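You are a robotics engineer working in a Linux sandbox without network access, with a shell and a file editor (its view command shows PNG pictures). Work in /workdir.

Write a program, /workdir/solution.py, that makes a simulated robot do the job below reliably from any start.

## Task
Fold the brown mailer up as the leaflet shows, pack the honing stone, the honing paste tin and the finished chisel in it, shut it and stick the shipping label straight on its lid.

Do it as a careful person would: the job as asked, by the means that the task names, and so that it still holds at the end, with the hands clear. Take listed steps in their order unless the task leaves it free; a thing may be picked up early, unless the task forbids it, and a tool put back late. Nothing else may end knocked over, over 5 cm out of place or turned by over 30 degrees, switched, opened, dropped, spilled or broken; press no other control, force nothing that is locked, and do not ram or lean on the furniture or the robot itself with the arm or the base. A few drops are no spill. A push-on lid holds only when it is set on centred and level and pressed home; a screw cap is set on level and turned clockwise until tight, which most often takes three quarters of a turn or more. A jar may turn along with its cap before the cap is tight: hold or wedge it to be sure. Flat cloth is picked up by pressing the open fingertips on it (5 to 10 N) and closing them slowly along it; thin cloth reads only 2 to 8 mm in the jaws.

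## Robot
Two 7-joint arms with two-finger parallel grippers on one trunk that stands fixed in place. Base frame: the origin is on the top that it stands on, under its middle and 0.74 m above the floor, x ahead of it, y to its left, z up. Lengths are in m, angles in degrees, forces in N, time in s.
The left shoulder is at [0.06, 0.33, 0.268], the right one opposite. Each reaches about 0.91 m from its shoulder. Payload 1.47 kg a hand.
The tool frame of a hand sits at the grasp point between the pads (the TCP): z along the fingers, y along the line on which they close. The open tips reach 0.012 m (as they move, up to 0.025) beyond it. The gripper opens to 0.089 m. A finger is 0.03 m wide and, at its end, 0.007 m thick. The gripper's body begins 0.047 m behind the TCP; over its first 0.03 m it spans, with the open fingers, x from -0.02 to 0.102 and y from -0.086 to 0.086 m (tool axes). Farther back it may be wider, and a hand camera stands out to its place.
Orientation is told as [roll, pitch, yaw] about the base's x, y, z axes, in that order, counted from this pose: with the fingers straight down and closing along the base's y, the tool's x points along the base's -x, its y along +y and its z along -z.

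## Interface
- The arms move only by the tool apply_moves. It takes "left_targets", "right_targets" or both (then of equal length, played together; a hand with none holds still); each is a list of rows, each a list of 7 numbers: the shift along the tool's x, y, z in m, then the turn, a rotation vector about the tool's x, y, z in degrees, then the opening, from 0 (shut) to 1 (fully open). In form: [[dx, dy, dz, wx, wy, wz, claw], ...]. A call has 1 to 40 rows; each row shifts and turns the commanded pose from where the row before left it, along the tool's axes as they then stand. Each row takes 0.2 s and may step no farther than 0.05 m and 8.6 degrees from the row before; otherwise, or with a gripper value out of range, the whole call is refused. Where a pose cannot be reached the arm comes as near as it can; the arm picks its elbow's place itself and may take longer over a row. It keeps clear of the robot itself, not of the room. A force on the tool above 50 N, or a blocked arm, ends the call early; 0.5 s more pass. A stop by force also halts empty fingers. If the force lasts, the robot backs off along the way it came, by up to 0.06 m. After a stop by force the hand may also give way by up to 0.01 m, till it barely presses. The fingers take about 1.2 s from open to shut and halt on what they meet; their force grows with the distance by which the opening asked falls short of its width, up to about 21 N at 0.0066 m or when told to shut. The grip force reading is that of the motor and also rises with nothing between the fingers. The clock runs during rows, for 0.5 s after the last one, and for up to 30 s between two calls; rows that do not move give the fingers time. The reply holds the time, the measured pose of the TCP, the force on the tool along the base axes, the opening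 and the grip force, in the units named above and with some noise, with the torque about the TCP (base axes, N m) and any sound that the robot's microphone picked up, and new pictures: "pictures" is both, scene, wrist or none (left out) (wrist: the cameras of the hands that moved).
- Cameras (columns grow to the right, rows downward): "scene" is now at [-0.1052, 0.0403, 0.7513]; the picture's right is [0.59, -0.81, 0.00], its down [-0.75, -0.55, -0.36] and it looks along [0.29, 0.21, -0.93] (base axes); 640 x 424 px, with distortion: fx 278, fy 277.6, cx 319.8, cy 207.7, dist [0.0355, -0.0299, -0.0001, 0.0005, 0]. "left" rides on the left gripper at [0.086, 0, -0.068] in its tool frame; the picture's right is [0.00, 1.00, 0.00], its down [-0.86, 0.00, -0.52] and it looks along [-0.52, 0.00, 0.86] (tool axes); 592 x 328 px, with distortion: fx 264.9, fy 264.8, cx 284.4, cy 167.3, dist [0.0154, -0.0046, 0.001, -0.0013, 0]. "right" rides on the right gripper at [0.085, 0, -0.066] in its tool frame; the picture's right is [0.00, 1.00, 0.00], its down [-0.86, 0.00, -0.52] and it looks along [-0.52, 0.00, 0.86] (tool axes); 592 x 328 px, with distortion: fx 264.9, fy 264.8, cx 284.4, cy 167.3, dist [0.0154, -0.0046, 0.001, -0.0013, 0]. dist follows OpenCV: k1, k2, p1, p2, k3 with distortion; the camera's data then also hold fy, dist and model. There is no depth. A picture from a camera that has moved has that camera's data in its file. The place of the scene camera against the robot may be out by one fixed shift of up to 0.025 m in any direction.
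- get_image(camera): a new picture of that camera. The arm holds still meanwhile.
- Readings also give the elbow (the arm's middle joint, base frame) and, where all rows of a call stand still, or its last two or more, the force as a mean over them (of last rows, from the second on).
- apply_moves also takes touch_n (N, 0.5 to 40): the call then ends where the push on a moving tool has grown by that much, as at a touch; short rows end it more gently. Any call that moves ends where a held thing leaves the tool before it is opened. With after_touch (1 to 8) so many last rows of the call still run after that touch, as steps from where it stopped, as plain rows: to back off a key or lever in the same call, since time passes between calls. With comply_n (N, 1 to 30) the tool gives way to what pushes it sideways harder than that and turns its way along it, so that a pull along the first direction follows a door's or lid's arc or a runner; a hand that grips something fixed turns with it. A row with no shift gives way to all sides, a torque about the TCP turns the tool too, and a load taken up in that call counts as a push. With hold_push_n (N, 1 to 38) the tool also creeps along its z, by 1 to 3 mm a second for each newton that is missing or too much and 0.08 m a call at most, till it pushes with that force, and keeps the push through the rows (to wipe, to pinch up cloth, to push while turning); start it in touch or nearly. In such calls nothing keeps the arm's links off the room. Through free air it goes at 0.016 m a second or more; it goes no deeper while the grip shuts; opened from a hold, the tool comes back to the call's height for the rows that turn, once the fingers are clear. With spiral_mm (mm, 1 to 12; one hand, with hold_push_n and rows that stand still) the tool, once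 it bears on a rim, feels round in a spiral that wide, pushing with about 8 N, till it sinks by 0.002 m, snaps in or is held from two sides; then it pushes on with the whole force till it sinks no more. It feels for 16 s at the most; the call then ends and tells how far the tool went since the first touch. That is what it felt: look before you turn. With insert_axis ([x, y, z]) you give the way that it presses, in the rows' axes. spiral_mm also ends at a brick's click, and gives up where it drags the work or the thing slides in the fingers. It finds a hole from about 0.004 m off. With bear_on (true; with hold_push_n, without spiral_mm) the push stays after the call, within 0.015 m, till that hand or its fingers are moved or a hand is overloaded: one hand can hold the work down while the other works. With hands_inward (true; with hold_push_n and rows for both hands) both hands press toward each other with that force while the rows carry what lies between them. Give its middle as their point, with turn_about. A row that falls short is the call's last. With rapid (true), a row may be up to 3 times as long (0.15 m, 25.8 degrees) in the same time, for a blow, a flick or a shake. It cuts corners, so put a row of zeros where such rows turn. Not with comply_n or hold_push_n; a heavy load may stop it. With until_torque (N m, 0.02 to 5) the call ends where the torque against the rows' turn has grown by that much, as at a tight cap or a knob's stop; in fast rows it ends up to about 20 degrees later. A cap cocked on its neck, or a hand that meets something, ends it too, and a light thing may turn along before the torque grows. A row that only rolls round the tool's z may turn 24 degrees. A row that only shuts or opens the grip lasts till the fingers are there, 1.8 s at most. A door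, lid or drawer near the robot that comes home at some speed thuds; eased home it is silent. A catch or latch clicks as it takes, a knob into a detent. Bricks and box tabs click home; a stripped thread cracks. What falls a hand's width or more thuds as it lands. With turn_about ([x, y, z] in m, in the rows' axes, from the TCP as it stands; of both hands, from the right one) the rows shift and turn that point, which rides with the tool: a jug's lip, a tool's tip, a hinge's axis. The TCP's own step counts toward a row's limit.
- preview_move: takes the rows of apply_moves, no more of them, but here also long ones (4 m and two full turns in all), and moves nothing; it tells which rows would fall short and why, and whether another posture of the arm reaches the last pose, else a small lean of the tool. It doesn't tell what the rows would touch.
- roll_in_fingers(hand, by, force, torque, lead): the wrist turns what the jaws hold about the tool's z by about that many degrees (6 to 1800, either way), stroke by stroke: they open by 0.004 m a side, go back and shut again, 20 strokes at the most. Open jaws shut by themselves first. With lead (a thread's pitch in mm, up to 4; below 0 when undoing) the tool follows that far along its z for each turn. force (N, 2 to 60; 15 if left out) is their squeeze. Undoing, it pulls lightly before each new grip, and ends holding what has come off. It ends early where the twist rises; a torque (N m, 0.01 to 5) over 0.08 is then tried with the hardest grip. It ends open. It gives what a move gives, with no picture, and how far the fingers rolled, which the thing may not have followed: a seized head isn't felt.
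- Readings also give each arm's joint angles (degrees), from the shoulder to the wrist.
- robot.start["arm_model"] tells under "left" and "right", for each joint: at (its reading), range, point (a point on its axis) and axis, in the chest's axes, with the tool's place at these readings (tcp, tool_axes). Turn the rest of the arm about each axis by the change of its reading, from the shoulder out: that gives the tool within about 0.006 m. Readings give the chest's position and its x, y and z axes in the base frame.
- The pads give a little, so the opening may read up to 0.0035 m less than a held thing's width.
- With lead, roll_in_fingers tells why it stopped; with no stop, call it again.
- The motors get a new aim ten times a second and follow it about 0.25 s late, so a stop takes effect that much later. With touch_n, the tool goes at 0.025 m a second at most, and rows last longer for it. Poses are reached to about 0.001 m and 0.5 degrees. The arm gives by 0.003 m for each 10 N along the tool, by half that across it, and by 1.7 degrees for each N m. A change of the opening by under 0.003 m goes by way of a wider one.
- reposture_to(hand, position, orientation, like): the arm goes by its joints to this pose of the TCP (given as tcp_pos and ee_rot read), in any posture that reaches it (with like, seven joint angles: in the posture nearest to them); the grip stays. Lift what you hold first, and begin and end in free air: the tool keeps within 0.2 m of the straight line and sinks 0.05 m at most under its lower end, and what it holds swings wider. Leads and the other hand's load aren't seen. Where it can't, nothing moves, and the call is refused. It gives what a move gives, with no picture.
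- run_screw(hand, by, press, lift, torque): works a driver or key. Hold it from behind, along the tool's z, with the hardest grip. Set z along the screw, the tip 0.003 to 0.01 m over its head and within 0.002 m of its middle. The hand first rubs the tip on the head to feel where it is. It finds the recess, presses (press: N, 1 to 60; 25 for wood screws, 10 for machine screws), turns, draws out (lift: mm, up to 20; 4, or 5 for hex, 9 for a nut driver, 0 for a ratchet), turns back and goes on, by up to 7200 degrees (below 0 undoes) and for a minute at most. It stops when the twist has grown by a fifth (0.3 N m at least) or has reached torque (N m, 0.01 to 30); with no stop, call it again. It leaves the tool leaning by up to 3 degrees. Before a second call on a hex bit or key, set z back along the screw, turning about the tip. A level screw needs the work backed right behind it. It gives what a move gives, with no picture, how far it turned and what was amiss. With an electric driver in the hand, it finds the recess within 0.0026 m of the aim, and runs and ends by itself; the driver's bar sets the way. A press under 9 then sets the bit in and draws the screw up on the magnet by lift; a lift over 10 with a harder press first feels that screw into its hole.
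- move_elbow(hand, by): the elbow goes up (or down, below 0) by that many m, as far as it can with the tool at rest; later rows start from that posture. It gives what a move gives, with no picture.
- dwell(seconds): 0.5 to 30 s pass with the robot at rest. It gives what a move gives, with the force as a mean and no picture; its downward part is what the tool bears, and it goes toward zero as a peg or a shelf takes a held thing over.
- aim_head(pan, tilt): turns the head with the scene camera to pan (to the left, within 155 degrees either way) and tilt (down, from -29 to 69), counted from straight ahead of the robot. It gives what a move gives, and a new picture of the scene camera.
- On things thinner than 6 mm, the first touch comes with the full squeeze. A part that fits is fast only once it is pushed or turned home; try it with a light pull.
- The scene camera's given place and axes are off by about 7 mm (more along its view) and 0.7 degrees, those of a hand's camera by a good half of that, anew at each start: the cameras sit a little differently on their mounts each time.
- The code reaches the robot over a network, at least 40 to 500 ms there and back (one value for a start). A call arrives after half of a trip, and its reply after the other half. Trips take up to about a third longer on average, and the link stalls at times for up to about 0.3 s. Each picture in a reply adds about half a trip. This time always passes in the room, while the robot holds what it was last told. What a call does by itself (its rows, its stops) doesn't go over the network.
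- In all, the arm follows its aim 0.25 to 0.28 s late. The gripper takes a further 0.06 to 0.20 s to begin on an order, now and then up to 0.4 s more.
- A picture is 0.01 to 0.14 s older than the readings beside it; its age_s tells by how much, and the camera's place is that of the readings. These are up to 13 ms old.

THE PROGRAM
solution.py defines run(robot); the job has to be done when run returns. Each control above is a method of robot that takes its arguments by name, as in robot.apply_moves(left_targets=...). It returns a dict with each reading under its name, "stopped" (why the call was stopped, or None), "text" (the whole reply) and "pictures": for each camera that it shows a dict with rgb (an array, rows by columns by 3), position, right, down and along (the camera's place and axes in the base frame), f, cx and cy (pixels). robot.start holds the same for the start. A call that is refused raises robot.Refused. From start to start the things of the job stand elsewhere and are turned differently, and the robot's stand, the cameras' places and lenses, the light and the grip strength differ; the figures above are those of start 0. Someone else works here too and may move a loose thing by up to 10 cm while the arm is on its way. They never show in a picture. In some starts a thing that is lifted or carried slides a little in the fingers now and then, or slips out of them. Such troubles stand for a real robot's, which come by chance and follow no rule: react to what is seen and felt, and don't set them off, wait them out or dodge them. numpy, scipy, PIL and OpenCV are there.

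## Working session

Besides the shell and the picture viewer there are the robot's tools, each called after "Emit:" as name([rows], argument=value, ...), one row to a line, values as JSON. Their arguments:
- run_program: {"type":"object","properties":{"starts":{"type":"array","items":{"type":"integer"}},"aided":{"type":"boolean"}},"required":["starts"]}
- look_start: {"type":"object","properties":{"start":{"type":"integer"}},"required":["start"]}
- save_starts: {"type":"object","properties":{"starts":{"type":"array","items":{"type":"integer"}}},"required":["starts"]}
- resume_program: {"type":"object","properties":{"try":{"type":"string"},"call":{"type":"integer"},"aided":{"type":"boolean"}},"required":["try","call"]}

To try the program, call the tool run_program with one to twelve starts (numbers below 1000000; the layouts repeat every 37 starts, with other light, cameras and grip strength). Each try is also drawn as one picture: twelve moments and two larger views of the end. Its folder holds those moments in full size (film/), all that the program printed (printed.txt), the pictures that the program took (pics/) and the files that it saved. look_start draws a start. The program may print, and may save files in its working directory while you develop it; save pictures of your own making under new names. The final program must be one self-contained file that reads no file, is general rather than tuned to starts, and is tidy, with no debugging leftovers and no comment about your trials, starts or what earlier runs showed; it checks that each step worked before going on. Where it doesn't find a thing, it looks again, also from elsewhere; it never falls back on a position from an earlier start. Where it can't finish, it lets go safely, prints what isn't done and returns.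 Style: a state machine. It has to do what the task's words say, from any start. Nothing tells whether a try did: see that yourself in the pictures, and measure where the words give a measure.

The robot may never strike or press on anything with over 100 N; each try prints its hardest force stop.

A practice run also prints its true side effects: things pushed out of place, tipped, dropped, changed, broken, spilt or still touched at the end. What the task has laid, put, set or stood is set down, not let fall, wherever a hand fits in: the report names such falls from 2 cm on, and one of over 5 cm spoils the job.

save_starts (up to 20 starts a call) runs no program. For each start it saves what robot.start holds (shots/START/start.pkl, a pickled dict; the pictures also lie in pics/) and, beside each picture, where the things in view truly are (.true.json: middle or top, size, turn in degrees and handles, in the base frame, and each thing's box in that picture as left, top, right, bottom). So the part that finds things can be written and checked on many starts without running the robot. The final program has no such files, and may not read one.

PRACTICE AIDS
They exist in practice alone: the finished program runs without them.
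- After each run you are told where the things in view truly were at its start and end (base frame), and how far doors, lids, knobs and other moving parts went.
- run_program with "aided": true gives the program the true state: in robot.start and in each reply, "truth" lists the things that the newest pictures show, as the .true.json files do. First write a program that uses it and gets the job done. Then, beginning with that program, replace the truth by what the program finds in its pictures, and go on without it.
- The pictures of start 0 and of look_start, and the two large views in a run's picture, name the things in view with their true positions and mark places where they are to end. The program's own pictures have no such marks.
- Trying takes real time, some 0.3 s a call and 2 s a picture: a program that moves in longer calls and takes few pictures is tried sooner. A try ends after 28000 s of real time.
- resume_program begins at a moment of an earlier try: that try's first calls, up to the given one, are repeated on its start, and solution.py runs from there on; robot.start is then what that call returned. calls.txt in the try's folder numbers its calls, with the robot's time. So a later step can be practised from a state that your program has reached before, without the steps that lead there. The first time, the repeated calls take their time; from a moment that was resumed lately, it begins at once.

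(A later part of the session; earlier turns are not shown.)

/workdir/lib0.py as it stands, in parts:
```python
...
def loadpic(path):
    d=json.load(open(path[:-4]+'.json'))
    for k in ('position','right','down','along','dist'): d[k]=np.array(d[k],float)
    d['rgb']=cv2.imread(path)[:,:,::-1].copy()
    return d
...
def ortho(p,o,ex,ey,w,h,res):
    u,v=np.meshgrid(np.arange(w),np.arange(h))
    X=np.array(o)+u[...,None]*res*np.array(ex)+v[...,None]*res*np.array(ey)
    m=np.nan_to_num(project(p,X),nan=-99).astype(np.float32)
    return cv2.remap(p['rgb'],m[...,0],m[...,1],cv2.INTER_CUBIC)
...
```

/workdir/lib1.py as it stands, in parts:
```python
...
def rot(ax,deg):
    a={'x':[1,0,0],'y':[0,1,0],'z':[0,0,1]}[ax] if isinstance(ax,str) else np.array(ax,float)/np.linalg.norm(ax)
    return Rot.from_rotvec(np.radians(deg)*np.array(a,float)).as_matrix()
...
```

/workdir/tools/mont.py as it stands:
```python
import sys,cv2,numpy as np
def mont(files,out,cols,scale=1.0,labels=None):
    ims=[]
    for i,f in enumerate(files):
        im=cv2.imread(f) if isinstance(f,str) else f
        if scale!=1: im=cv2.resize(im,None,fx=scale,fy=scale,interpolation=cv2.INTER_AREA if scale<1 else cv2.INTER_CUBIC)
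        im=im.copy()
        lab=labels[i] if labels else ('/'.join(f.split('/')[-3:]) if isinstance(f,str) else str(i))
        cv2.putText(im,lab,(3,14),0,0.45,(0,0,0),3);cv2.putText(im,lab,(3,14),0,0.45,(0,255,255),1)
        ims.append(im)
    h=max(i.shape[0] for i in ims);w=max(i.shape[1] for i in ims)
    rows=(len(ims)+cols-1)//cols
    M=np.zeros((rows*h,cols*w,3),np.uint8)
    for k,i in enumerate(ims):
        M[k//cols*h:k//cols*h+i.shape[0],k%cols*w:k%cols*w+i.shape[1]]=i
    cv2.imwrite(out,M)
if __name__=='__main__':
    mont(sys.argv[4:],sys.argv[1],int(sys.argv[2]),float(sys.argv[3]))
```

```bash
cd /workdir && cat lib0.py && cat lib1.py && cat kin.py && cat solution.py && ls runs tools
```

```text
import numpy as np, cv2, time
from scipy.spatial.transform import Rotation as Rot
R0=np.diag([-1.,1,-1])
def rpy(r): return Rot.from_euler('xyz',r,degrees=True).as_matrix()@R0
def pose(rep,h): return np.array(rep[h+'_tcp_pos'],float), rpy(rep[h+'_ee_rot'])
def rows_to(p,R,p1,R1,g,step=0.04,ang=8):
    n=int(max(1,np.ceil(np.linalg.norm(p1-p)/step),np.ceil(np.degrees(Rot.from_matrix(R.T@R1).magnitude())/ang)))
    w=Rot.from_matrix(R.T@R1).as_rotvec()/n
    out=[];Rc=R.copy()
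    for i in range(n):
        out.append([*(Rc.T@(p1-p)/n),*np.degrees(w),g]);Rc=Rc@Rot.from_rotvec(w).as_matrix()
    return [[float(x) for x in r] for r in out]
import json
def loadpic(path):
    d=json.load(open(path[:-4]+'.json'))
    for k in ('position','right','down','along','dist'): d[k]=np.array(d[k],float)
    d['rgb']=cv2.imread(path)[:,:,::-1].copy()
    return d
def K(p): return np.array([[p['f'],0,p['cx']],[0,p.get('fy',p['f']),p['cy']],[0,0,1]])
def rays(p,uv):
    uv=np.array(uv,float).reshape(-1,1,2)
    n=cv2.undistortPoints(uv,K(p),np.array(p['dist'],float)).reshape(-1,2)
    return n[:,:1]*p['right']+n[:,1:]*p['down']+p['along']
def onplane(p,uv,z=0):
    d=rays(p,uv); return p['position']+d*((z-p['position'][2])/d[:,2])[:,None]
def project(p,X):
    X=np.asarray(X,float); sh=X.shape[:-1]; d=X.reshape(-1,3)-p['position']
    z=d@p['along']; z=np.where(z<1e-3,np.nan,z); x=d@p['right']/z; y=d@p['down']/z
    k1,k2,p1,p2,k3=p['dist']; r2=x*x+y*y; r2=np.where(r2>3.0,np.nan,r2); s=1+k1*r2+k2*r2*r2+k3*r2**3
    xd=x*s+2*p1*x*y+p2*(r2+2*x*x); yd=y*s+p1*(r2+2*y*y)+2*p2*x*y
    return np.stack([p['f']*xd+p['cx'],p.get('fy',p['f'])*yd+p['cy']],-1).reshape(*sh,2)
def ortho(p,o,ex,ey,w,h,res):
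    u,v=np.meshgrid(np.arange(w),np.arange(h))
    X=np.array(o)+u[...,None]*res*np.array(ex)+v[...,None]*res*np.array(ey)
    m=np.nan_to_num(project(p,X),nan=-99).astype(np.float32)
    return cv2.remap(p['rgb'],m[...,0],m[...,1],cv2.INTER_CUBIC)
def tri(ps,uvs):
    A=np.zeros((3,3));b=np.zeros(3)
    for p,uv in zip(ps,uvs):
        d=rays(p,uv)[0];d/=np.linalg.norm(d);M=np.eye(3)-np.outer(d,d);A+=M;b+=M@p['position']
    return np.linalg.solve(A,b)
def to_rpy(R): return [float(x) for x in Rot.from_matrix(R@R0.T).as_euler('xyz',degrees=True)]
CAMR=np.array([[0,1,0],[-0.8565,0,-0.5162],[-0.5162,0,0.8565]]).T  # right, down, along in tool
CAMP=np.array([0.086,0,-0.068])
def look_pose(eye,target,right):
    a=np.array(target,float)-eye;a/=np.linalg.norm(a);r=np.array(right,float);r-=a*(a@r);r/=np.linalg.norm(r);d=np.cross(a,r)
    R=np.stack([r,d,a],1)@CAMR.T
    return np.array(eye)-R@CAMP,R
from lib0 import *
np.set_printoptions(precision=4,suppress=True,linewidth=200)
def rot(ax,deg):
    a={'x':[1,0,0],'y':[0,1,0],'z':[0,0,1]}[ax] if isinstance(ax,str) else np.array(ax,float)/np.linalg.norm(ax)
    return Rot.from_rotvec(np.radians(deg)*np.array(a,float)).as_matrix()
def V(*a): return np.array(a,float)
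def frame(z,x):
    z=np.array(z,float);z/=np.linalg.norm(z);x=np.array(x,float);x-=z*(x@z);x/=np.linalg.norm(x);return np.stack([x,np.cross(z,x),z],1)
def angle(Ra,Rb): return np.degrees(Rot.from_matrix(Ra.T@Rb).magnitude())
class Bot:
    def __init__(s,robot):
        s.r=robot;s.rep=robot.start;s.cmd={};s.g={};s.n=0;s.truth={}
        for h in('left','right'):
            s.sync(h);s.g[h]=float(np.clip(s.rep[h+'_gripper_width']/0.089,0,1))
            if s.g[h]<0.04:s.g[h]=0.
            if s.g[h]>0.98:s.g[h]=1.
        s.take(robot.start)
    def take(s,rep):
        s.rep=rep
        for t in rep.get('truth') or []: s.truth[t['name'].replace('brown mailer ','')]=t
        return rep
    def sync(s,h): s.cmd[h]=pose(s.rep,h)
    def pose(s,h): return pose(s.rep,h)
    def call(s,name,**k):
        s.n+=1;return s.take(getattr(s.r,name)(**k))
    def dense(s,h,way,step,ang):
        p,R=s.cmd[h];g=s.g[h];out=[]
        for w in way:
            p1=p if w[0] is None else np.array(w[0],float);R1=R if len(w)<2 or w[1] is None else w[1];g1=g if len(w)<3 or w[2] is None else w[2]
            n=int(max(1,np.ceil(np.linalg.norm(p1-p)/step-1e-6),np.ceil(angle(R,R1)/ang-1e-6)))
            v=Rot.from_matrix(R.T@R1).as_rotvec()
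            for i in range(1,n+1): out.append((p+(p1-p)*i/n,R@Rot.from_rotvec(v*i/n).as_matrix(),g1))
            p,R,g=p1,R1,g1
        return out
    def move(s,left=None,right=None,step=0.04,ang=8,verbose=True,tag='',**k):
        P={h:s.dense(h,w,step,ang) for h,w in(('left',left),('right',right)) if w}
        N=max(len(v) for v in P.values())
        for v in P.values(): v+= [v[-1]]*(N-len(v))
        for i in range(0,N,40):
            a={}
            for h,v in P.items():
                p,R=s.cmd[h];rows=[]
                for p1,R1,g in v[i:i+40]:
                    rows.append([float(x) for x in(*(R.T@(p1-p)),*np.degrees(Rot.from_matrix(R.T@R1).as_rotvec()),g)]);p,R=p1,R1
                a[h+'_targets']=rows;s.cmd[h]=(p,R);s.g[h]=g
            rep=s.call('apply_moves',**a,**k)
            if verbose:
                for h in P: s.show(h,tag)
            if rep['stopped']:
                for h in P: s.sync(h)
                break
        return rep
    def show(s,h,tag=''):
        r=s.rep;p,R=s.pose(h);extra=[l for l in r['text'].split('\n') if not l.startswith(('left_','right_','time_s','chest','head','left joints','right joints'))]
        print(f"#{s.n} {tag} {h[0]} p={p} err={np.round((p-s.cmd[h][0])*1e3,1)} {angle(R,s.cmd[h][1]):.1f}d F={r[h+'_wrist_force']} w={r[h+'_gripper_width']} gf={r[h+'_grip_force']}",' | '.join(e.replace('the force on the tool changed by as much as was asked; the commanded pose now lies on the row\'s line, as far along as the tool got','touch') for e in extra)[:300])
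    def repost(s,h,p,R,like=None):
        k={} if like is None else {'like':[float(x) for x in like]}
        s.call('reposture_to',hand=h,position=[float(x) for x in p],orientation=to_rpy(R),**k);s.cmd[h]=(np.array(p,float),R);s.show(h,'repost');print('   q',s.rep[h+'_joint angles'])
    def pic(s,c,names=None,tag=''):
        r=s.call('get_image',camera=c)
        if r.get('truth'): print(f'#{s.n} pic {c} {tag}',{t['name'].replace('brown mailer ',''):t['now'] for t in r['truth'] if 'now' in t and abs(t['now'])>0.5},[(t['centre'],t['yaw'],t['tilt']) for t in r['truth'] if t['name']=='brown mailer'])
        return r['pictures'][c]
def tipz(g): return float(np.interp(g,[0,.12,.25,.38,.5,.62,.75,.88,1],[24.3,24.9,25.1,24.8,23.8,22.1,19.6,16.2,12.3]))/1000
def tcp(pt,R,g=0,side=0,dz=0,dx=0):
    "TCP such that inner tip edge of finger `side` (+-1 along tool y) is at pt"
    return np.array(pt,float)-R@V(dx,side*g*0.0445,tipz(g)+dz)
def log():
    import sys; sys.stdout=open('log.txt','w',buffering=1)
STILL=[(None,)]*4
def unit(v): v=np.array(v,float);return v/np.linalg.norm(v)
UP=V(0,0,1)
def lean(out,deg,xdir):
    "tool whose body leans by deg toward horizontal direction out"
    a=np.radians(deg);return frame(-UP*np.cos(a)-unit(out)*np.sin(a),xdir)
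def hold(b,h,pt,R,g=0,n=25):
    b.move(**{h:[(tcp(pt+UP*0.014,R,g),R,g)]},verbose=False)
    b.move(**{h:[(tcp(pt-UP*0.005,R,g),)]},touch_n=4,step=0.003,verbose=False)
    b.move(**{h:STILL*2},hold_push_n=n,bear_on=True,tag='hold');b.sync(h)
def pry(b,h,H,out,r,xdir,n=12,amax=42,g=0.45,tilt=6,gap=0.006):
    R=lean(out,tilt,xdir);side=1 if R[:,1]@out>0 else -1
    T=lambda p:tcp(p,R,g,side)
    E=V(H[0],H[1],0)+out*(r+gap)
    b.move(**{h:[(T(E+UP*0.03),R,g),(T(E+UP*0.007),)]},verbose=False)
    b.move(**{h:[(T(E-UP*0.005),)]},touch_n=2,step=0.002,verbose=False)
    def tp(t): p,Rm=b.pose(h);q=p+Rm@V(0,side*g*0.0445,tipz(g))-H;print('   ',t,'r',round(q@out*1e3,1),'z',round(q[2]*1e3+1.5,1),b.rep[h+'_wrist_force'],b.rep['stopped'])
    b.move(**{h:[(b.cmd[h][0]-out*0.002-UP*0.001,)]+STILL*2},hold_push_n=n,insert_axis=[float(x) for x in R.T@-out],verbose=False);tp('in');b.sync(h)
    def arc(a): a=np.radians(a);return (r-0.001)*(out*np.cos(a)+UP*np.sin(a))
    p=b.cmd[h][0]
    b.move(**{h:[(p+arc(a)-arc(0),) for a in np.linspace(0,amax,15)[1:]]},step=0.02,hold_push_n=n,insert_axis=[float(x) for x in R.T@-unit(arc(amax/3))],verbose=False);tp('up');b.sync(h)
    b.pic(h)
    b.move(**{h:[(b.cmd[h][0]+out*0.03+UP*0.005,)]},step=0.01,verbose=False)
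import numpy as np
from scipy.spatial.transform import Rotation as Rot
def skew(a): return np.array([[0,-a[2],a[1]],[a[2],0,-a[0]],[-a[1],a[0],0]])
class Kin:
    def __init__(s,start,h):
        m=start['arm_model'][h];c=np.array(start['chest position'])
        s.at=np.radians(m['at']);s.lim=np.radians(m['range']);s.pt=np.array(m['point'])+c;s.ax=np.array(m['axis']);s.ax/=np.linalg.norm(s.ax,axis=1)[:,None]
        s.tcp=np.array(m['tcp'])+c;s.R=np.array(m['tool_axes']).T;s.K=[skew(a) for a in s.ax];s.K2=[k@k for k in s.K]
    def fk(s,q):
        R=np.eye(3);t=np.zeros(3);P=np.zeros((7,3));A=np.zeros((7,3))
        for i in range(7):
            P[i]=R@s.pt[i]+t;A[i]=R@s.ax[i];d=q[i]-s.at[i]
            R=R@(np.eye(3)+np.sin(d)*s.K[i]+(1-np.cos(d))*s.K2[i]);t=P[i]-R@s.pt[i]
        return R@s.tcp+t,R@s.R,P,A
    def ik(s,p,R,q,it=60,pull=None):
        q=np.array(q,float)
        for k in range(it):
            p0,R0,P,A=s.fk(q);e=np.r_[p-p0,0.3*Rot.from_matrix(R@R0.T).as_rotvec()]
            if np.linalg.norm(e)<2e-4 and (pull is None or k>25): return q,True
            J=np.vstack([np.cross(A,p0-P).T,0.3*A.T]);Ji=J.T@np.linalg.inv(J@J.T+1e-4*np.eye(6));dq=Ji@e
            if pull is not None and k<25: dq+=(np.eye(7)-Ji@J)@(pull-q)*0.3
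            q=np.clip(q+dq*min(1,0.4/np.abs(dq).max()),s.lim[:,0],s.lim[:,1])
        return q,False
import sys; sys.path.insert(0,'/workdir')
from lib1 import *
def run(robot):
    log();b=Bot(robot);t0=time.time()
    c=V(0.3205,0.1158,0);X=V(1,0,0);Y=V(0,1,0)
    RL=lean(-X,25,Y);y0=-0.03
    hp=c+V(0.01,y0,0.003)
    b.repost('left',tcp(hp+UP*0.1,RL),RL)
    hold(b,'left',hp,RL,n=28)
    R=lean(X,6,-Y)
    b.repost('right',tcp(c+V(0.14,y0,0.1),R),R)
    H=c+V(0.0615,y0,0.0015)
    pry(b,'right',H,X,0.0628,-Y);b.pic('right')
    b.move(left=[(b.cmd['left'][0]+UP*0.015,)],verbose=False);hold(b,'left',c+V(-0.03,y0,0.003),RL,n=25)
    def P(a,r,off): a=np.radians(a);return H+r*V(np.cos(a),0,np.sin(a))+off*V(np.sin(a),0,-np.cos(a))
    R=lean(X,45,-Y)
    b.move(right=[(tcp(c+V(0.15,y0,0.04),R),R,0),(tcp(c+V(0.135,y0,0.007),R),),(tcp(c+V(0.118,y0,0.007),R),)]+STILL,step=0.01)
    def way(a0,a1):
        w=[]
        for a in np.linspace(a0,a1,int(abs(a1-a0)/6)+2):
            R=lean(X,np.interp(a,[0,60,120],[45,45,20]),-Y);w.append((tcp(P(a,np.interp(a,[10,50],[0.056,0.048]),0.0065),R),R))
        return w
    a0=15
    for A in (110,130,145,160,170):
        b.move(right=way(a0,A)+STILL,step=0.01,ang=4,tag=f'fold {A}');b.pic('right')
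        a0=A-75
        b.move(right=way(A,a0)+STILL,step=0.01,ang=4,tag='back');b.pic('right')
    b.pic('scene');print(time.time()-t0)
runs:
003_start0
004_start0
005_start33
006_start33
007_start33
008_start33
009_start33
010_start33
011_start33
012_start33
013_start33
014_start33

tools:
last.sh
mont.py
```

View /workdir/start0/pics/000_scene.png

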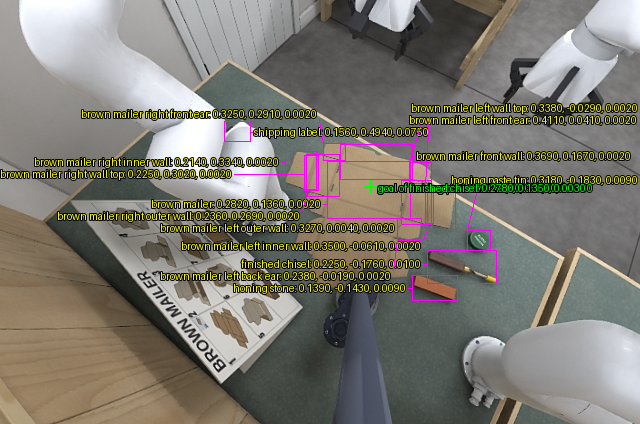

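```bash
cd /workdir && ls v shots/33 shots/33/pics; python3 -c "
import json,glob
f=sorted(glob.glob('shots/33/**/*scene*.true.json',recursive=True))[0]
d=json.load(open(f))
for t in (d if isinstance(d,list) else d.get('things',d)): print(json.dumps(t))
"; cat runs/014_start33/log.txt | head -50
```

```text
shots/33:
pics
start.pkl

shots/33/pics:
000_left.json
000_left.png
000_left.true.json
000_right.json
000_right.png
000_right.true.json
000_scene.json
000_scene.png
000_scene.true.json

v:
a.png
b.png
{"name": "brown mailer", "centre": [0.321, 0.116, 0.002], "size": [0.216, 0.123, 0.003], "yaw": 90.0, "tilt": 0, "foot_top_z": [0.0, 0.003], "box": [286, 155, 377, 214]}
{"name": "honing stone", "centre": [0.418, -0.334, 0.009], "size": [0.1, 0.028, 0.017], "yaw": -102.0, "tilt": 0, "foot_top_z": [0.0, 0.017], "box": [490, 178, 535, 205]}
{"name": "brown mailer inside", "top": [0.317, 0.116, 0.003], "size": [0.172, 0.096], "yaw": 90.0}
{"name": "honing paste tin", "centre": [0.411, -0.218, 0.009], "size": [0.051, 0.051, 0.018], "yaw": -25.0, "tilt": 0, "foot_top_z": [0.0, 0.018], "box": [454, 173, 477, 193]}
{"name": "finished chisel", "centre": [0.256, -0.209, 0.01], "size": [0.17, 0.024, 0.02], "yaw": -154.0, "tilt": 0, "foot_top_z": [0.0, 0.02], "box": [438, 203, 471, 271]}
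{"name": "shipping label", "centre": [0.162, 0.565, 0.075], "size": [0.1, 0.1, 0.0], "yaw": 71.0, "tilt": 0, "foot_top_z": [0.074, 0.076], "box": [122, 155, 160, 181]}
{"name": "brown mailer right front ear", "centre": [0.412, 0.248, 0.002], "handles": [[0.409, 0.27, 0.002]], "moves": "turns", "axis": [1.0, 0.0, 0.0], "pivot": [0.414, 0.22, 0.002], "now": -0.0, "shut_open": [90.0, 0.0], "box": [283, 136, 308, 155]}
{"name": "brown mailer right outer wall", "centre": [0.321, 0.256, 0.002], "moves": "turns", "axis": [1.0, 0.0, 0.0], "pivot": [0.321, 0.224, 0.002], "now": 0.0, "shut_open": [90.0, 0.0], "box": [262, 150, 300, 193]}
{"name": "brown mailer right wall top", "centre": [0.321, 0.29, 0.002], "moves": "turns", "axis": [1.0, 0.0, 0.0], "pivot": [0.321, 0.287, 0.002], "now": 0.0, "shut_open": [90.0, 0.0], "box": [262, 150, 279, 187]}
{"name": "brown mailer left inner wall", "centre": [0.32, -0.094, 0.002], "handles": [[0.32, -0.117, 0.002]], "moves": "turns", "axis": [-1.0, 0.0, 0.0], "pivot": [0.32, -0.063, 0.002], "now": 0.0, "shut_open": [90.0, 0.0], "box": [395, 181, 426, 225]}
{"name": "brown mailer right inner wall", "centre": [0.321, 0.325, 0.002], "handles": [[0.321, 0.348, 0.002]], "moves": "turns", "axis": [1.0, 0.0, 0.0], "pivot": [0.321, 0.294, 0.002], "now": 0.0, "shut_open": [90.0, 0.0], "box": [240, 146, 276, 186]}
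{"name": "brown mailer front wall", "centre": [0.413, 0.115, 0.002], "moves": "turns", "axis": [0.0, -1.0, 0.0], "pivot": [0.382, 0.115, 0.002], "now": 0.0, "shut_open": [90.0, 0.0], "box": [301, 138, 381, 173]}
{"name": "brown mailer left wall top", "centre": [0.32, -0.059, 0.002], "moves": "turns", "axis": [-1.0, 0.0, 0.0], "pivot": [0.32, -0.056, 0.002], "now": 0.0, "shut_open": [90.0, 0.0], "box": [392, 180, 403, 220]}
{"name": "brown mailer left front ear", "centre": [0.412, -0.017, 0.002], "handles": [[0.408, -0.039, 0.002]], "moves": "turns", "axis": [-1.0, 0.0, 0.0], "pivot": [0.414, 0.011, 0.002], "now": -0.0, "shut_open": [90.0, 0.0], "box": [376, 155, 400, 177]}
{"name": "brown mailer right back ear", "centre": [0.229, 0.248, 0.002], "handles": [[0.233, 0.27, 0.002]], "moves": "turns", "axis": [1.0, 0.0, 0.0], "pivot": [0.227, 0.221, 0.002], "now": 0.0, "shut_open": [90.0, 0.0], "box": [261, 189, 287, 214]}
{"name": "brown mailer left outer wall", "centre": [0.32, -0.024, 0.002], "moves": "turns", "axis": [-1.0, 0.0, 0.0], "pivot": [0.32, 0.007, 0.002], "now": 0.0, "shut_open": [90.0, 0.0], "box": [367, 173, 401, 221]}
#1 repost l p=[0.3206 0.0865 0.1249] err=[ 0.4  0.7 -0.1] 0.2d F=[0.4, -0.1, 0.7] w=0.0888 gf=0.1 
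   q [-11.4, -49.1, 73.7, 159.8, 50.3, 33.2, 108.7]
#4 hold l p=[0.3241 0.0848 0.0252] err=[ 2.4 -0.3 -1.6] 0.4d F=[-10.6, 2.1, 25.6] w=0.0003 gf=20.8 
#5 repost r p=[0.463  0.0853 0.124 ] err=[-0.  -0.5 -0.2] 0.1d F=[0.4, 0.0, 0.7] w=0.0889 gf=0.0 
   q [76.4, 37.0, -41.3, 91.7, 30.0, 67.0, 116.5]
    in r 64.4 z 3.3 [12.4, 3.9, -0.5] None
    up r 46.1 z 44.8 [8.8, 1.6, 1.8] None
#10 pic right  {'front wall': 45.1} [([0.324, 0.115, 0.002], 90.0, 0)]
#12 pic right  {'front wall': 17.6} [([0.324, 0.115, 0.002], 90.0, 0)]
#16 hold l p=[0.2849 0.0852 0.0255] err=[ 2.3 -0.9 -1.3] 0.1d F=[-7.4, 4.8, 21.7] w=0.0003 gf=21.2 
#17  r p=[0.4747 0.0868 0.0546] err=[19.   1.  30.4] 4.2d F=[0.2, -0.6, -0.5] w=0.0002 gf=22.6 right hand out of reach, approached as far as the arm can: row 6 (row 6: the arm is stretched; short by 0.006 m and 5.0 degrees)
#18 fold 110 r p=[0.397  0.0855 0.0957] err=[15.4 -0.3 24.7] 4.1d F=[-0.6, -0.3, -0.1] w=0.0002 gf=23.0 
#19 pic right  {'front wall': 17.6} [([0.326, 0.114, 0.002], 90.0, 0)]
#20 back r p=[0.4622 0.0856 0.0714] err=[17.5 -0.2 28.8] 3.9d F=[0.3, 0.2, 0.2] w=0.0002 gf=22.4 
#21 pic right  {'front wall': 17.6} [([0.326, 0.114, 0.002], 90.0, 0)]
#22 fold 130 r p=[0.3803 0.0851 0.0888] err=[15.9 -0.7 23.5] 3.9d F=[-0.3, -0.2, 0.2] w=0.0002 gf=23.2 
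#23 pic right  {'front wall': 17.6} [([0.326, 0.114, 0.002], 90.0, 0)]
#24 back r p=[0.4478 0.0862 0.0819] err=[15.8  0.4 27.6] 3.8d F=[0.2, 0.6, 0.8] w=0.0002 gf=22.6 
#25 pic right  {'front wall': 17.6} [([0.327, 0.114, 0.002], 90.0, 0)]
#26 fold 145 r p=[0.371  0.0855 0.0797] err=[16.3 -0.3 22.5] 4.0d F=[0.6, 0.2, -1.0] w=0.0002 gf=22.2 
#27 pic right  {'front wall': 17.6} [([0.327, 0.114, 0.002], 90.0, 0)]
#28 back r p=[0.4367 0.0857 0.0895] err=[16.3 -0.1 26.7] 3.9d F=[-1.0, -0.3, 0.3] w=0.0002 gf=23.1 
#29 pic right  {'front wall': 17.6} [([0.327, 0.114, 0.002], 90.0, 0)]
#30 fold 160 r p=[0.3638 0.0856 0.0686] err=[16.4 -0.2 21.7] 3.9d F=[0.4, 0.1, 0.1] w=0.0002 gf=22.7 
#31 pic right  {'front wall': 17.5} [([0.327, 0.114, 0.002], 90.0, 0)]
#32 back r p=[0.4222 0.0857 0.0949] err=[15.7 -0.1 26.1] 4.1d F=[-0.4, 0.2, 0.7] w=0.0002 gf=23.0 
#33 pic right  {'front wall': 17.5} [([0.327, 0.113, 0.002], 90.0, 0)]
#34 fold 170 r p=[0.362  0.0863 0.0604] err=[17.8  0.5 21.3] 3.9d F=[-0.4, -0.1, 0.1] w=0.0002 gf=22.0 
#35 pic right  {'front wall': 17.5} [([0.327, 0.113, 0.002], 90.0, 0)]
#36 back r p=[0.4117 0.0858 0.0969] err=[15.1  0.  26.1] 3.9d F=[0.3, 0.5, -0.3] w=0.0002 gf=22.5 
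#37 pic right  {'front wall': 17.5} [([0.327, 0.113, 0.002], 90.0, 0)]
#38 pic scene  {'front wall': 17.5} [([0.327, 0.113, 0.002], 90.0, 0)]
108.24214291572571
```

```bash
cd /workdir && ls runs/003_start0/pics runs/004_start0/pics; cat runs/003_start0/calls.txt | head -30
```

```text
runs/003_start0/pics:
000_left.json
000_left.png
000_right.json
000_right.png
000_scene.json
000_scene.png
001_scene.json
001_scene.png
002_scene.json
002_scene.png
003_scene.json
003_scene.png
004_scene.json
004_scene.png

runs/004_start0/pics:
000_left.json
000_left.png
000_right.json
000_right.png
000_scene.json
000_scene.png
002_left.json
002_left.png
005_left.json
005_left.png
007_left.json
007_left.png
010_right.json
010_right.png
012_right.json
012_right.png
014_right.json
014_right.png
017_right.json
017_right.png
1 2.8 s aim_head
2 5.9 s aim_head
3 8.2 s aim_head
4 11.2 s aim_head
```

```bash
cd /workdir && python3 tools/mont.py v/a.png 2 1.2 runs/004_start0/pics/002_left.png runs/004_start0/pics/005_left.png runs/004_start0/pics/007_left.png runs/004_start0/pics/010_right.png runs/004_start0/pics/012_right.png runs/004_start0/pics/014_right.png
```

```text
(no output)
```

View /workdir/v/a.png

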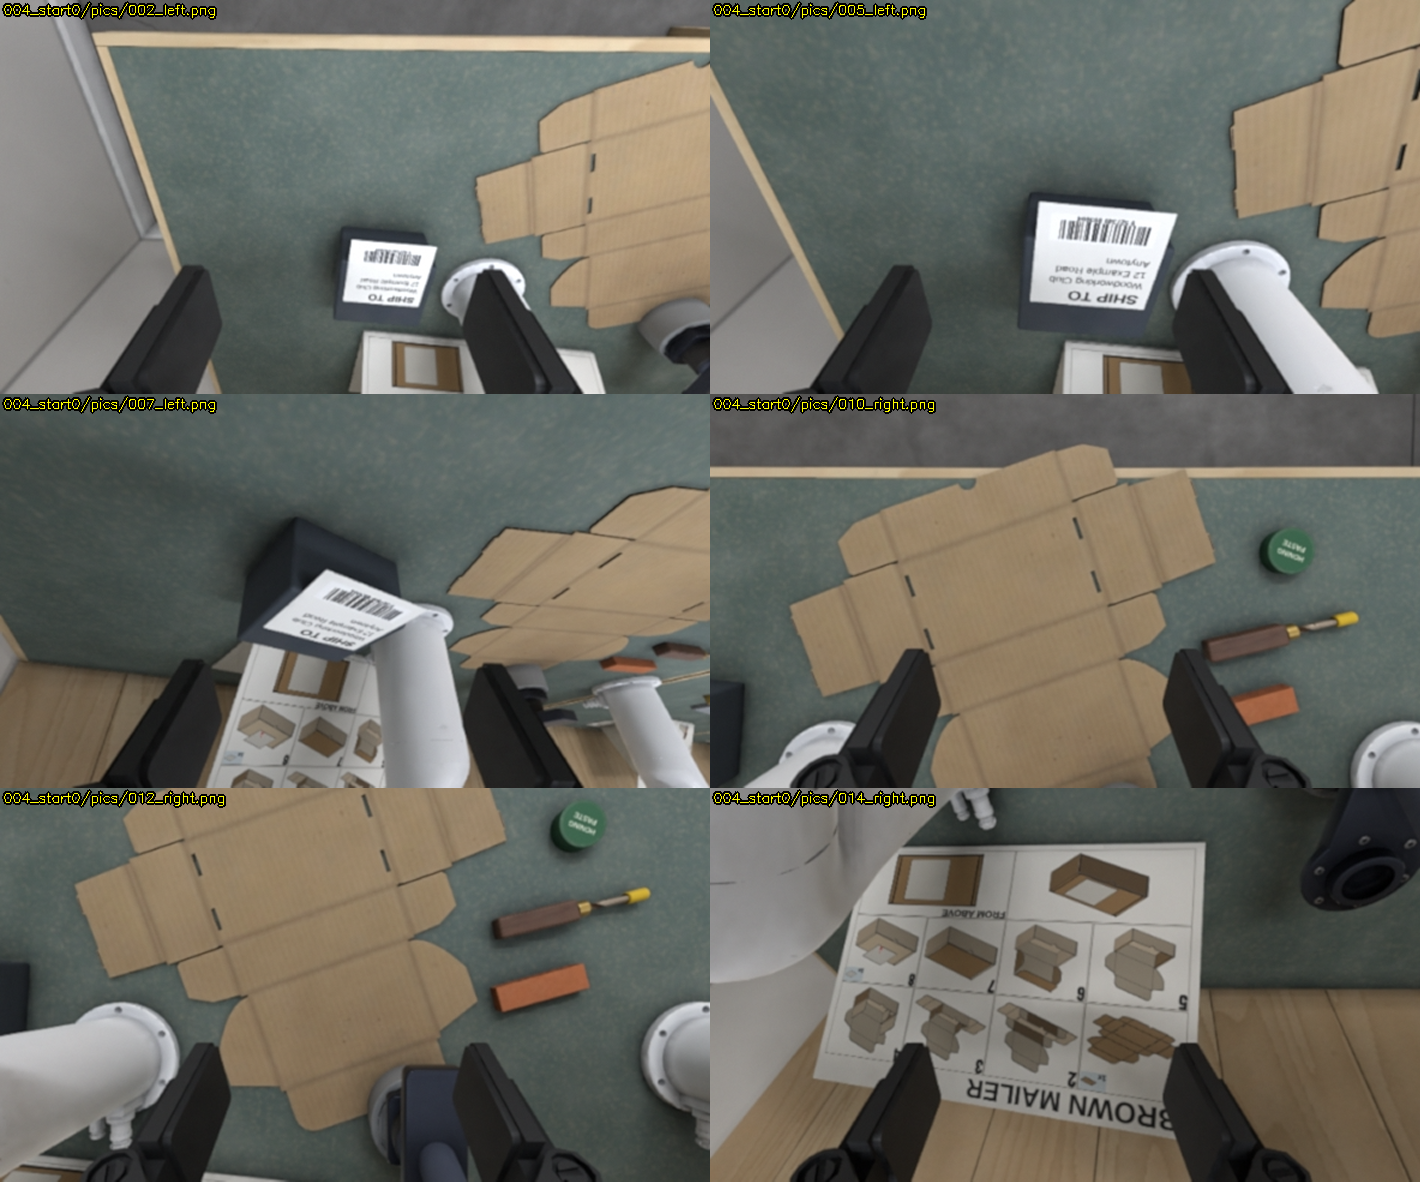

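```bash
cd /workdir && cat > tools/layouts.py <<'EOF'
import sys; sys.path.insert(0,'/workdir')
from lib1 import *
import glob
half=np.array([(124.5,0),(124.5,105),(121,105),(121,145),(105,162),(66,162),(66,105),(63,108),(63,171),(58,178),(55,239),(-55,239),(-58,178),(-63,171),(-63,108),(-66,105),(-66,162),(-105,162),(-121,145),(-121,105),(-125,97),(-140,125),(-178,151),(-222,151),(-243,97),(-243,92),(-290,92),(-300,80),(-300,0)])/1000
OUT=np.vstack([half,half[::-1]*[1,-1]])
def truth(s):
    T={}
    for f in sorted(glob.glob(f'/workdir/shots/{s}/pics/*.true.json')):
        d=json.load(open(f))
        for t in (d if isinstance(d,list) else d.get('things',d)): T[t['name']]=t
    return T
if __name__=='__main__':
    res=0.005;W,H=300,150;tiles=[]
    for s in range(37):
        p=loadpic(f'shots/{s}/pics/000_scene.png')
        im=ortho(p,(0.62,0.72,0),(0,-1,0),(-1,0,0),W,H,res)[:,:,::-1].copy()
        px=lambda X:np.round(np.stack([(0.72-X[...,1])/res,(0.62-X[...,0])/res],-1)).astype(np.int32)
        T=truth(s)
        def rect(c,l,w,yaw,col):
            R=rot('z',yaw)[:2,:2];P=np.array([[1,1],[1,-1],[-1,-1],[-1,1]])*[l/2,w/2]@R.T+c[:2];cv2.polylines(im,[px(P)],True,col,1)
        m=T.get('brown mailer')
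        if m: cv2.polylines(im,[px(OUT@rot('z',m['yaw']-90)[:2,:2].T+m['centre'][:2])],True,(0,255,255),1)
        for n in('honing stone','honing paste tin','finished chisel'):
            if n in T: rect(T[n]['centre'],*T[n]['size'][:2],T[n]['yaw'],(255,0,255))
        if 'shipping label' in T:
            t=T['shipping label'];c=np.array(t['centre'])-0.033*rot('z',t['yaw']-90)[:,0];rect(c,.12,.118,t['yaw'],(0,0,255))
        for c,r in(((-.014,0),.055),((.06,.33),.06),((.06,-.33),.06)): cv2.circle(im,tuple(int(v) for v in px(np.array(c))),int(r/res),(255,255,0),1)
        for x in(0.3,0.4,0.5): cv2.line(im,(0,int((0.62-x)/res)),(8,int((0.62-x)/res)),(255,255,255),1)
        cv2.putText(im,str(s),(10,14),0,0.5,(0,255,0),1);tiles.append(im)
        print(s,m and (m['centre'][:2],m['yaw']-90),T.get('shipping label') and (T['shipping label']['centre'][:2],T['shipping label']['yaw']))
    while len(tiles)%5: tiles.append(tiles[0]*0)
    cv2.imwrite('v/a.png',np.vstack([np.hstack(tiles[i:i+5]) for i in range(0,len(tiles),5)]))
EOF
python3 tools/layouts.py
```

```text
0 ([0.282, 0.136], 19.0) ([0.156, 0.494], 85.0)
1 ([0.235, 0.093], 25.0) None
2 ([0.287, 0.176], -19.0) None
3 ([0.298, 0.2], 5.0) ([0.198, 0.573], 125.0)
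4 ([0.258, 0.138], -19.0) ([0.161, 0.479], 69.0)
5 ([0.226, -0.161], 20.0) ([0.131, 0.128], 80.0)
6 ([0.213, -0.167], -5.0) ([0.213, 0.191], 92.0)
7 ([0.294, 0.174], -13.0) None
8 ([0.231, 0.17], 28.0) None
9 ([0.234, 0.011], -9.0) ([0.306, 0.5], 106.0)
10 ([0.243, 0.021], 26.0) ([0.312, 0.383], 70.0)
11 ([0.216, 0.133], 1.0) ([0.014, 0.495], 119.0)
12 ([0.27, 0.108], 1.0) ([0.258, 0.521], 118.0)
13 ([0.254, -0.261], -37.0) ([0.182, 0.086], 77.0)
14 ([0.263, -0.183], 4.0) ([0.035, 0.137], 67.0)
15 ([0.237, 0.201], -16.0) ([0.034, 0.541], 115.0)
16 ([0.249, -0.149], -4.0) ([0.115, 0.171], 118.0)
17 ([0.175, 0.077], 0.0) ([0.253, 0.489], 66.0)
18 ([0.225, 0.058], -19.0) ([0.029, 0.513], 114.0)
19 ([0.282, -0.25], -3.0) ([0.21, 0.183], 121.0)
20 ([0.268, -0.003], -4.0) ([0.268, 0.491], 130.0)
21 ([0.244, -0.3], -7.0) ([0.166, 0.148], 61.0)
22 ([0.233, 0.156], -17.0) ([0.077, 0.533], 68.0)
23 ([0.291, -0.206], 14.0) ([0.18, 0.163], 65.0)
24 ([0.269, -0.115], -3.0) ([0.156, 0.147], 56.0)
25 ([0.23, -0.133], 10.0) ([0.235, 0.24], 71.0)
26 ([0.213, 0.115], 8.0) ([0.15, 0.555], 111.0)
27 ([0.238, 0.027], -30.0) ([0.319, 0.382], 60.0)
28 ([0.231, 0.133], -13.0) ([0.285, 0.556], 102.0)
29 ([0.263, -0.106], -29.0) ([0.283, 0.229], 95.0)
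30 ([0.206, 0.042], 18.0) ([0.249, 0.4], 104.0)
31 ([0.281, 0.079], 12.0) ([0.219, 0.551], 116.0)
32 ([0.201, -0.188], -10.0) ([0.109, 0.138], 94.0)
33 ([0.321, 0.116], 0.0) ([0.162, 0.565], 71.0)
34 ([0.226, 0.204], 30.0) None
35 ([0.25, 0.04], 3.0) ([0.285, 0.388], 76.0)
36 ([0.25, 0.219], 8.0) ([0.079, 0.496], 51.0)
```

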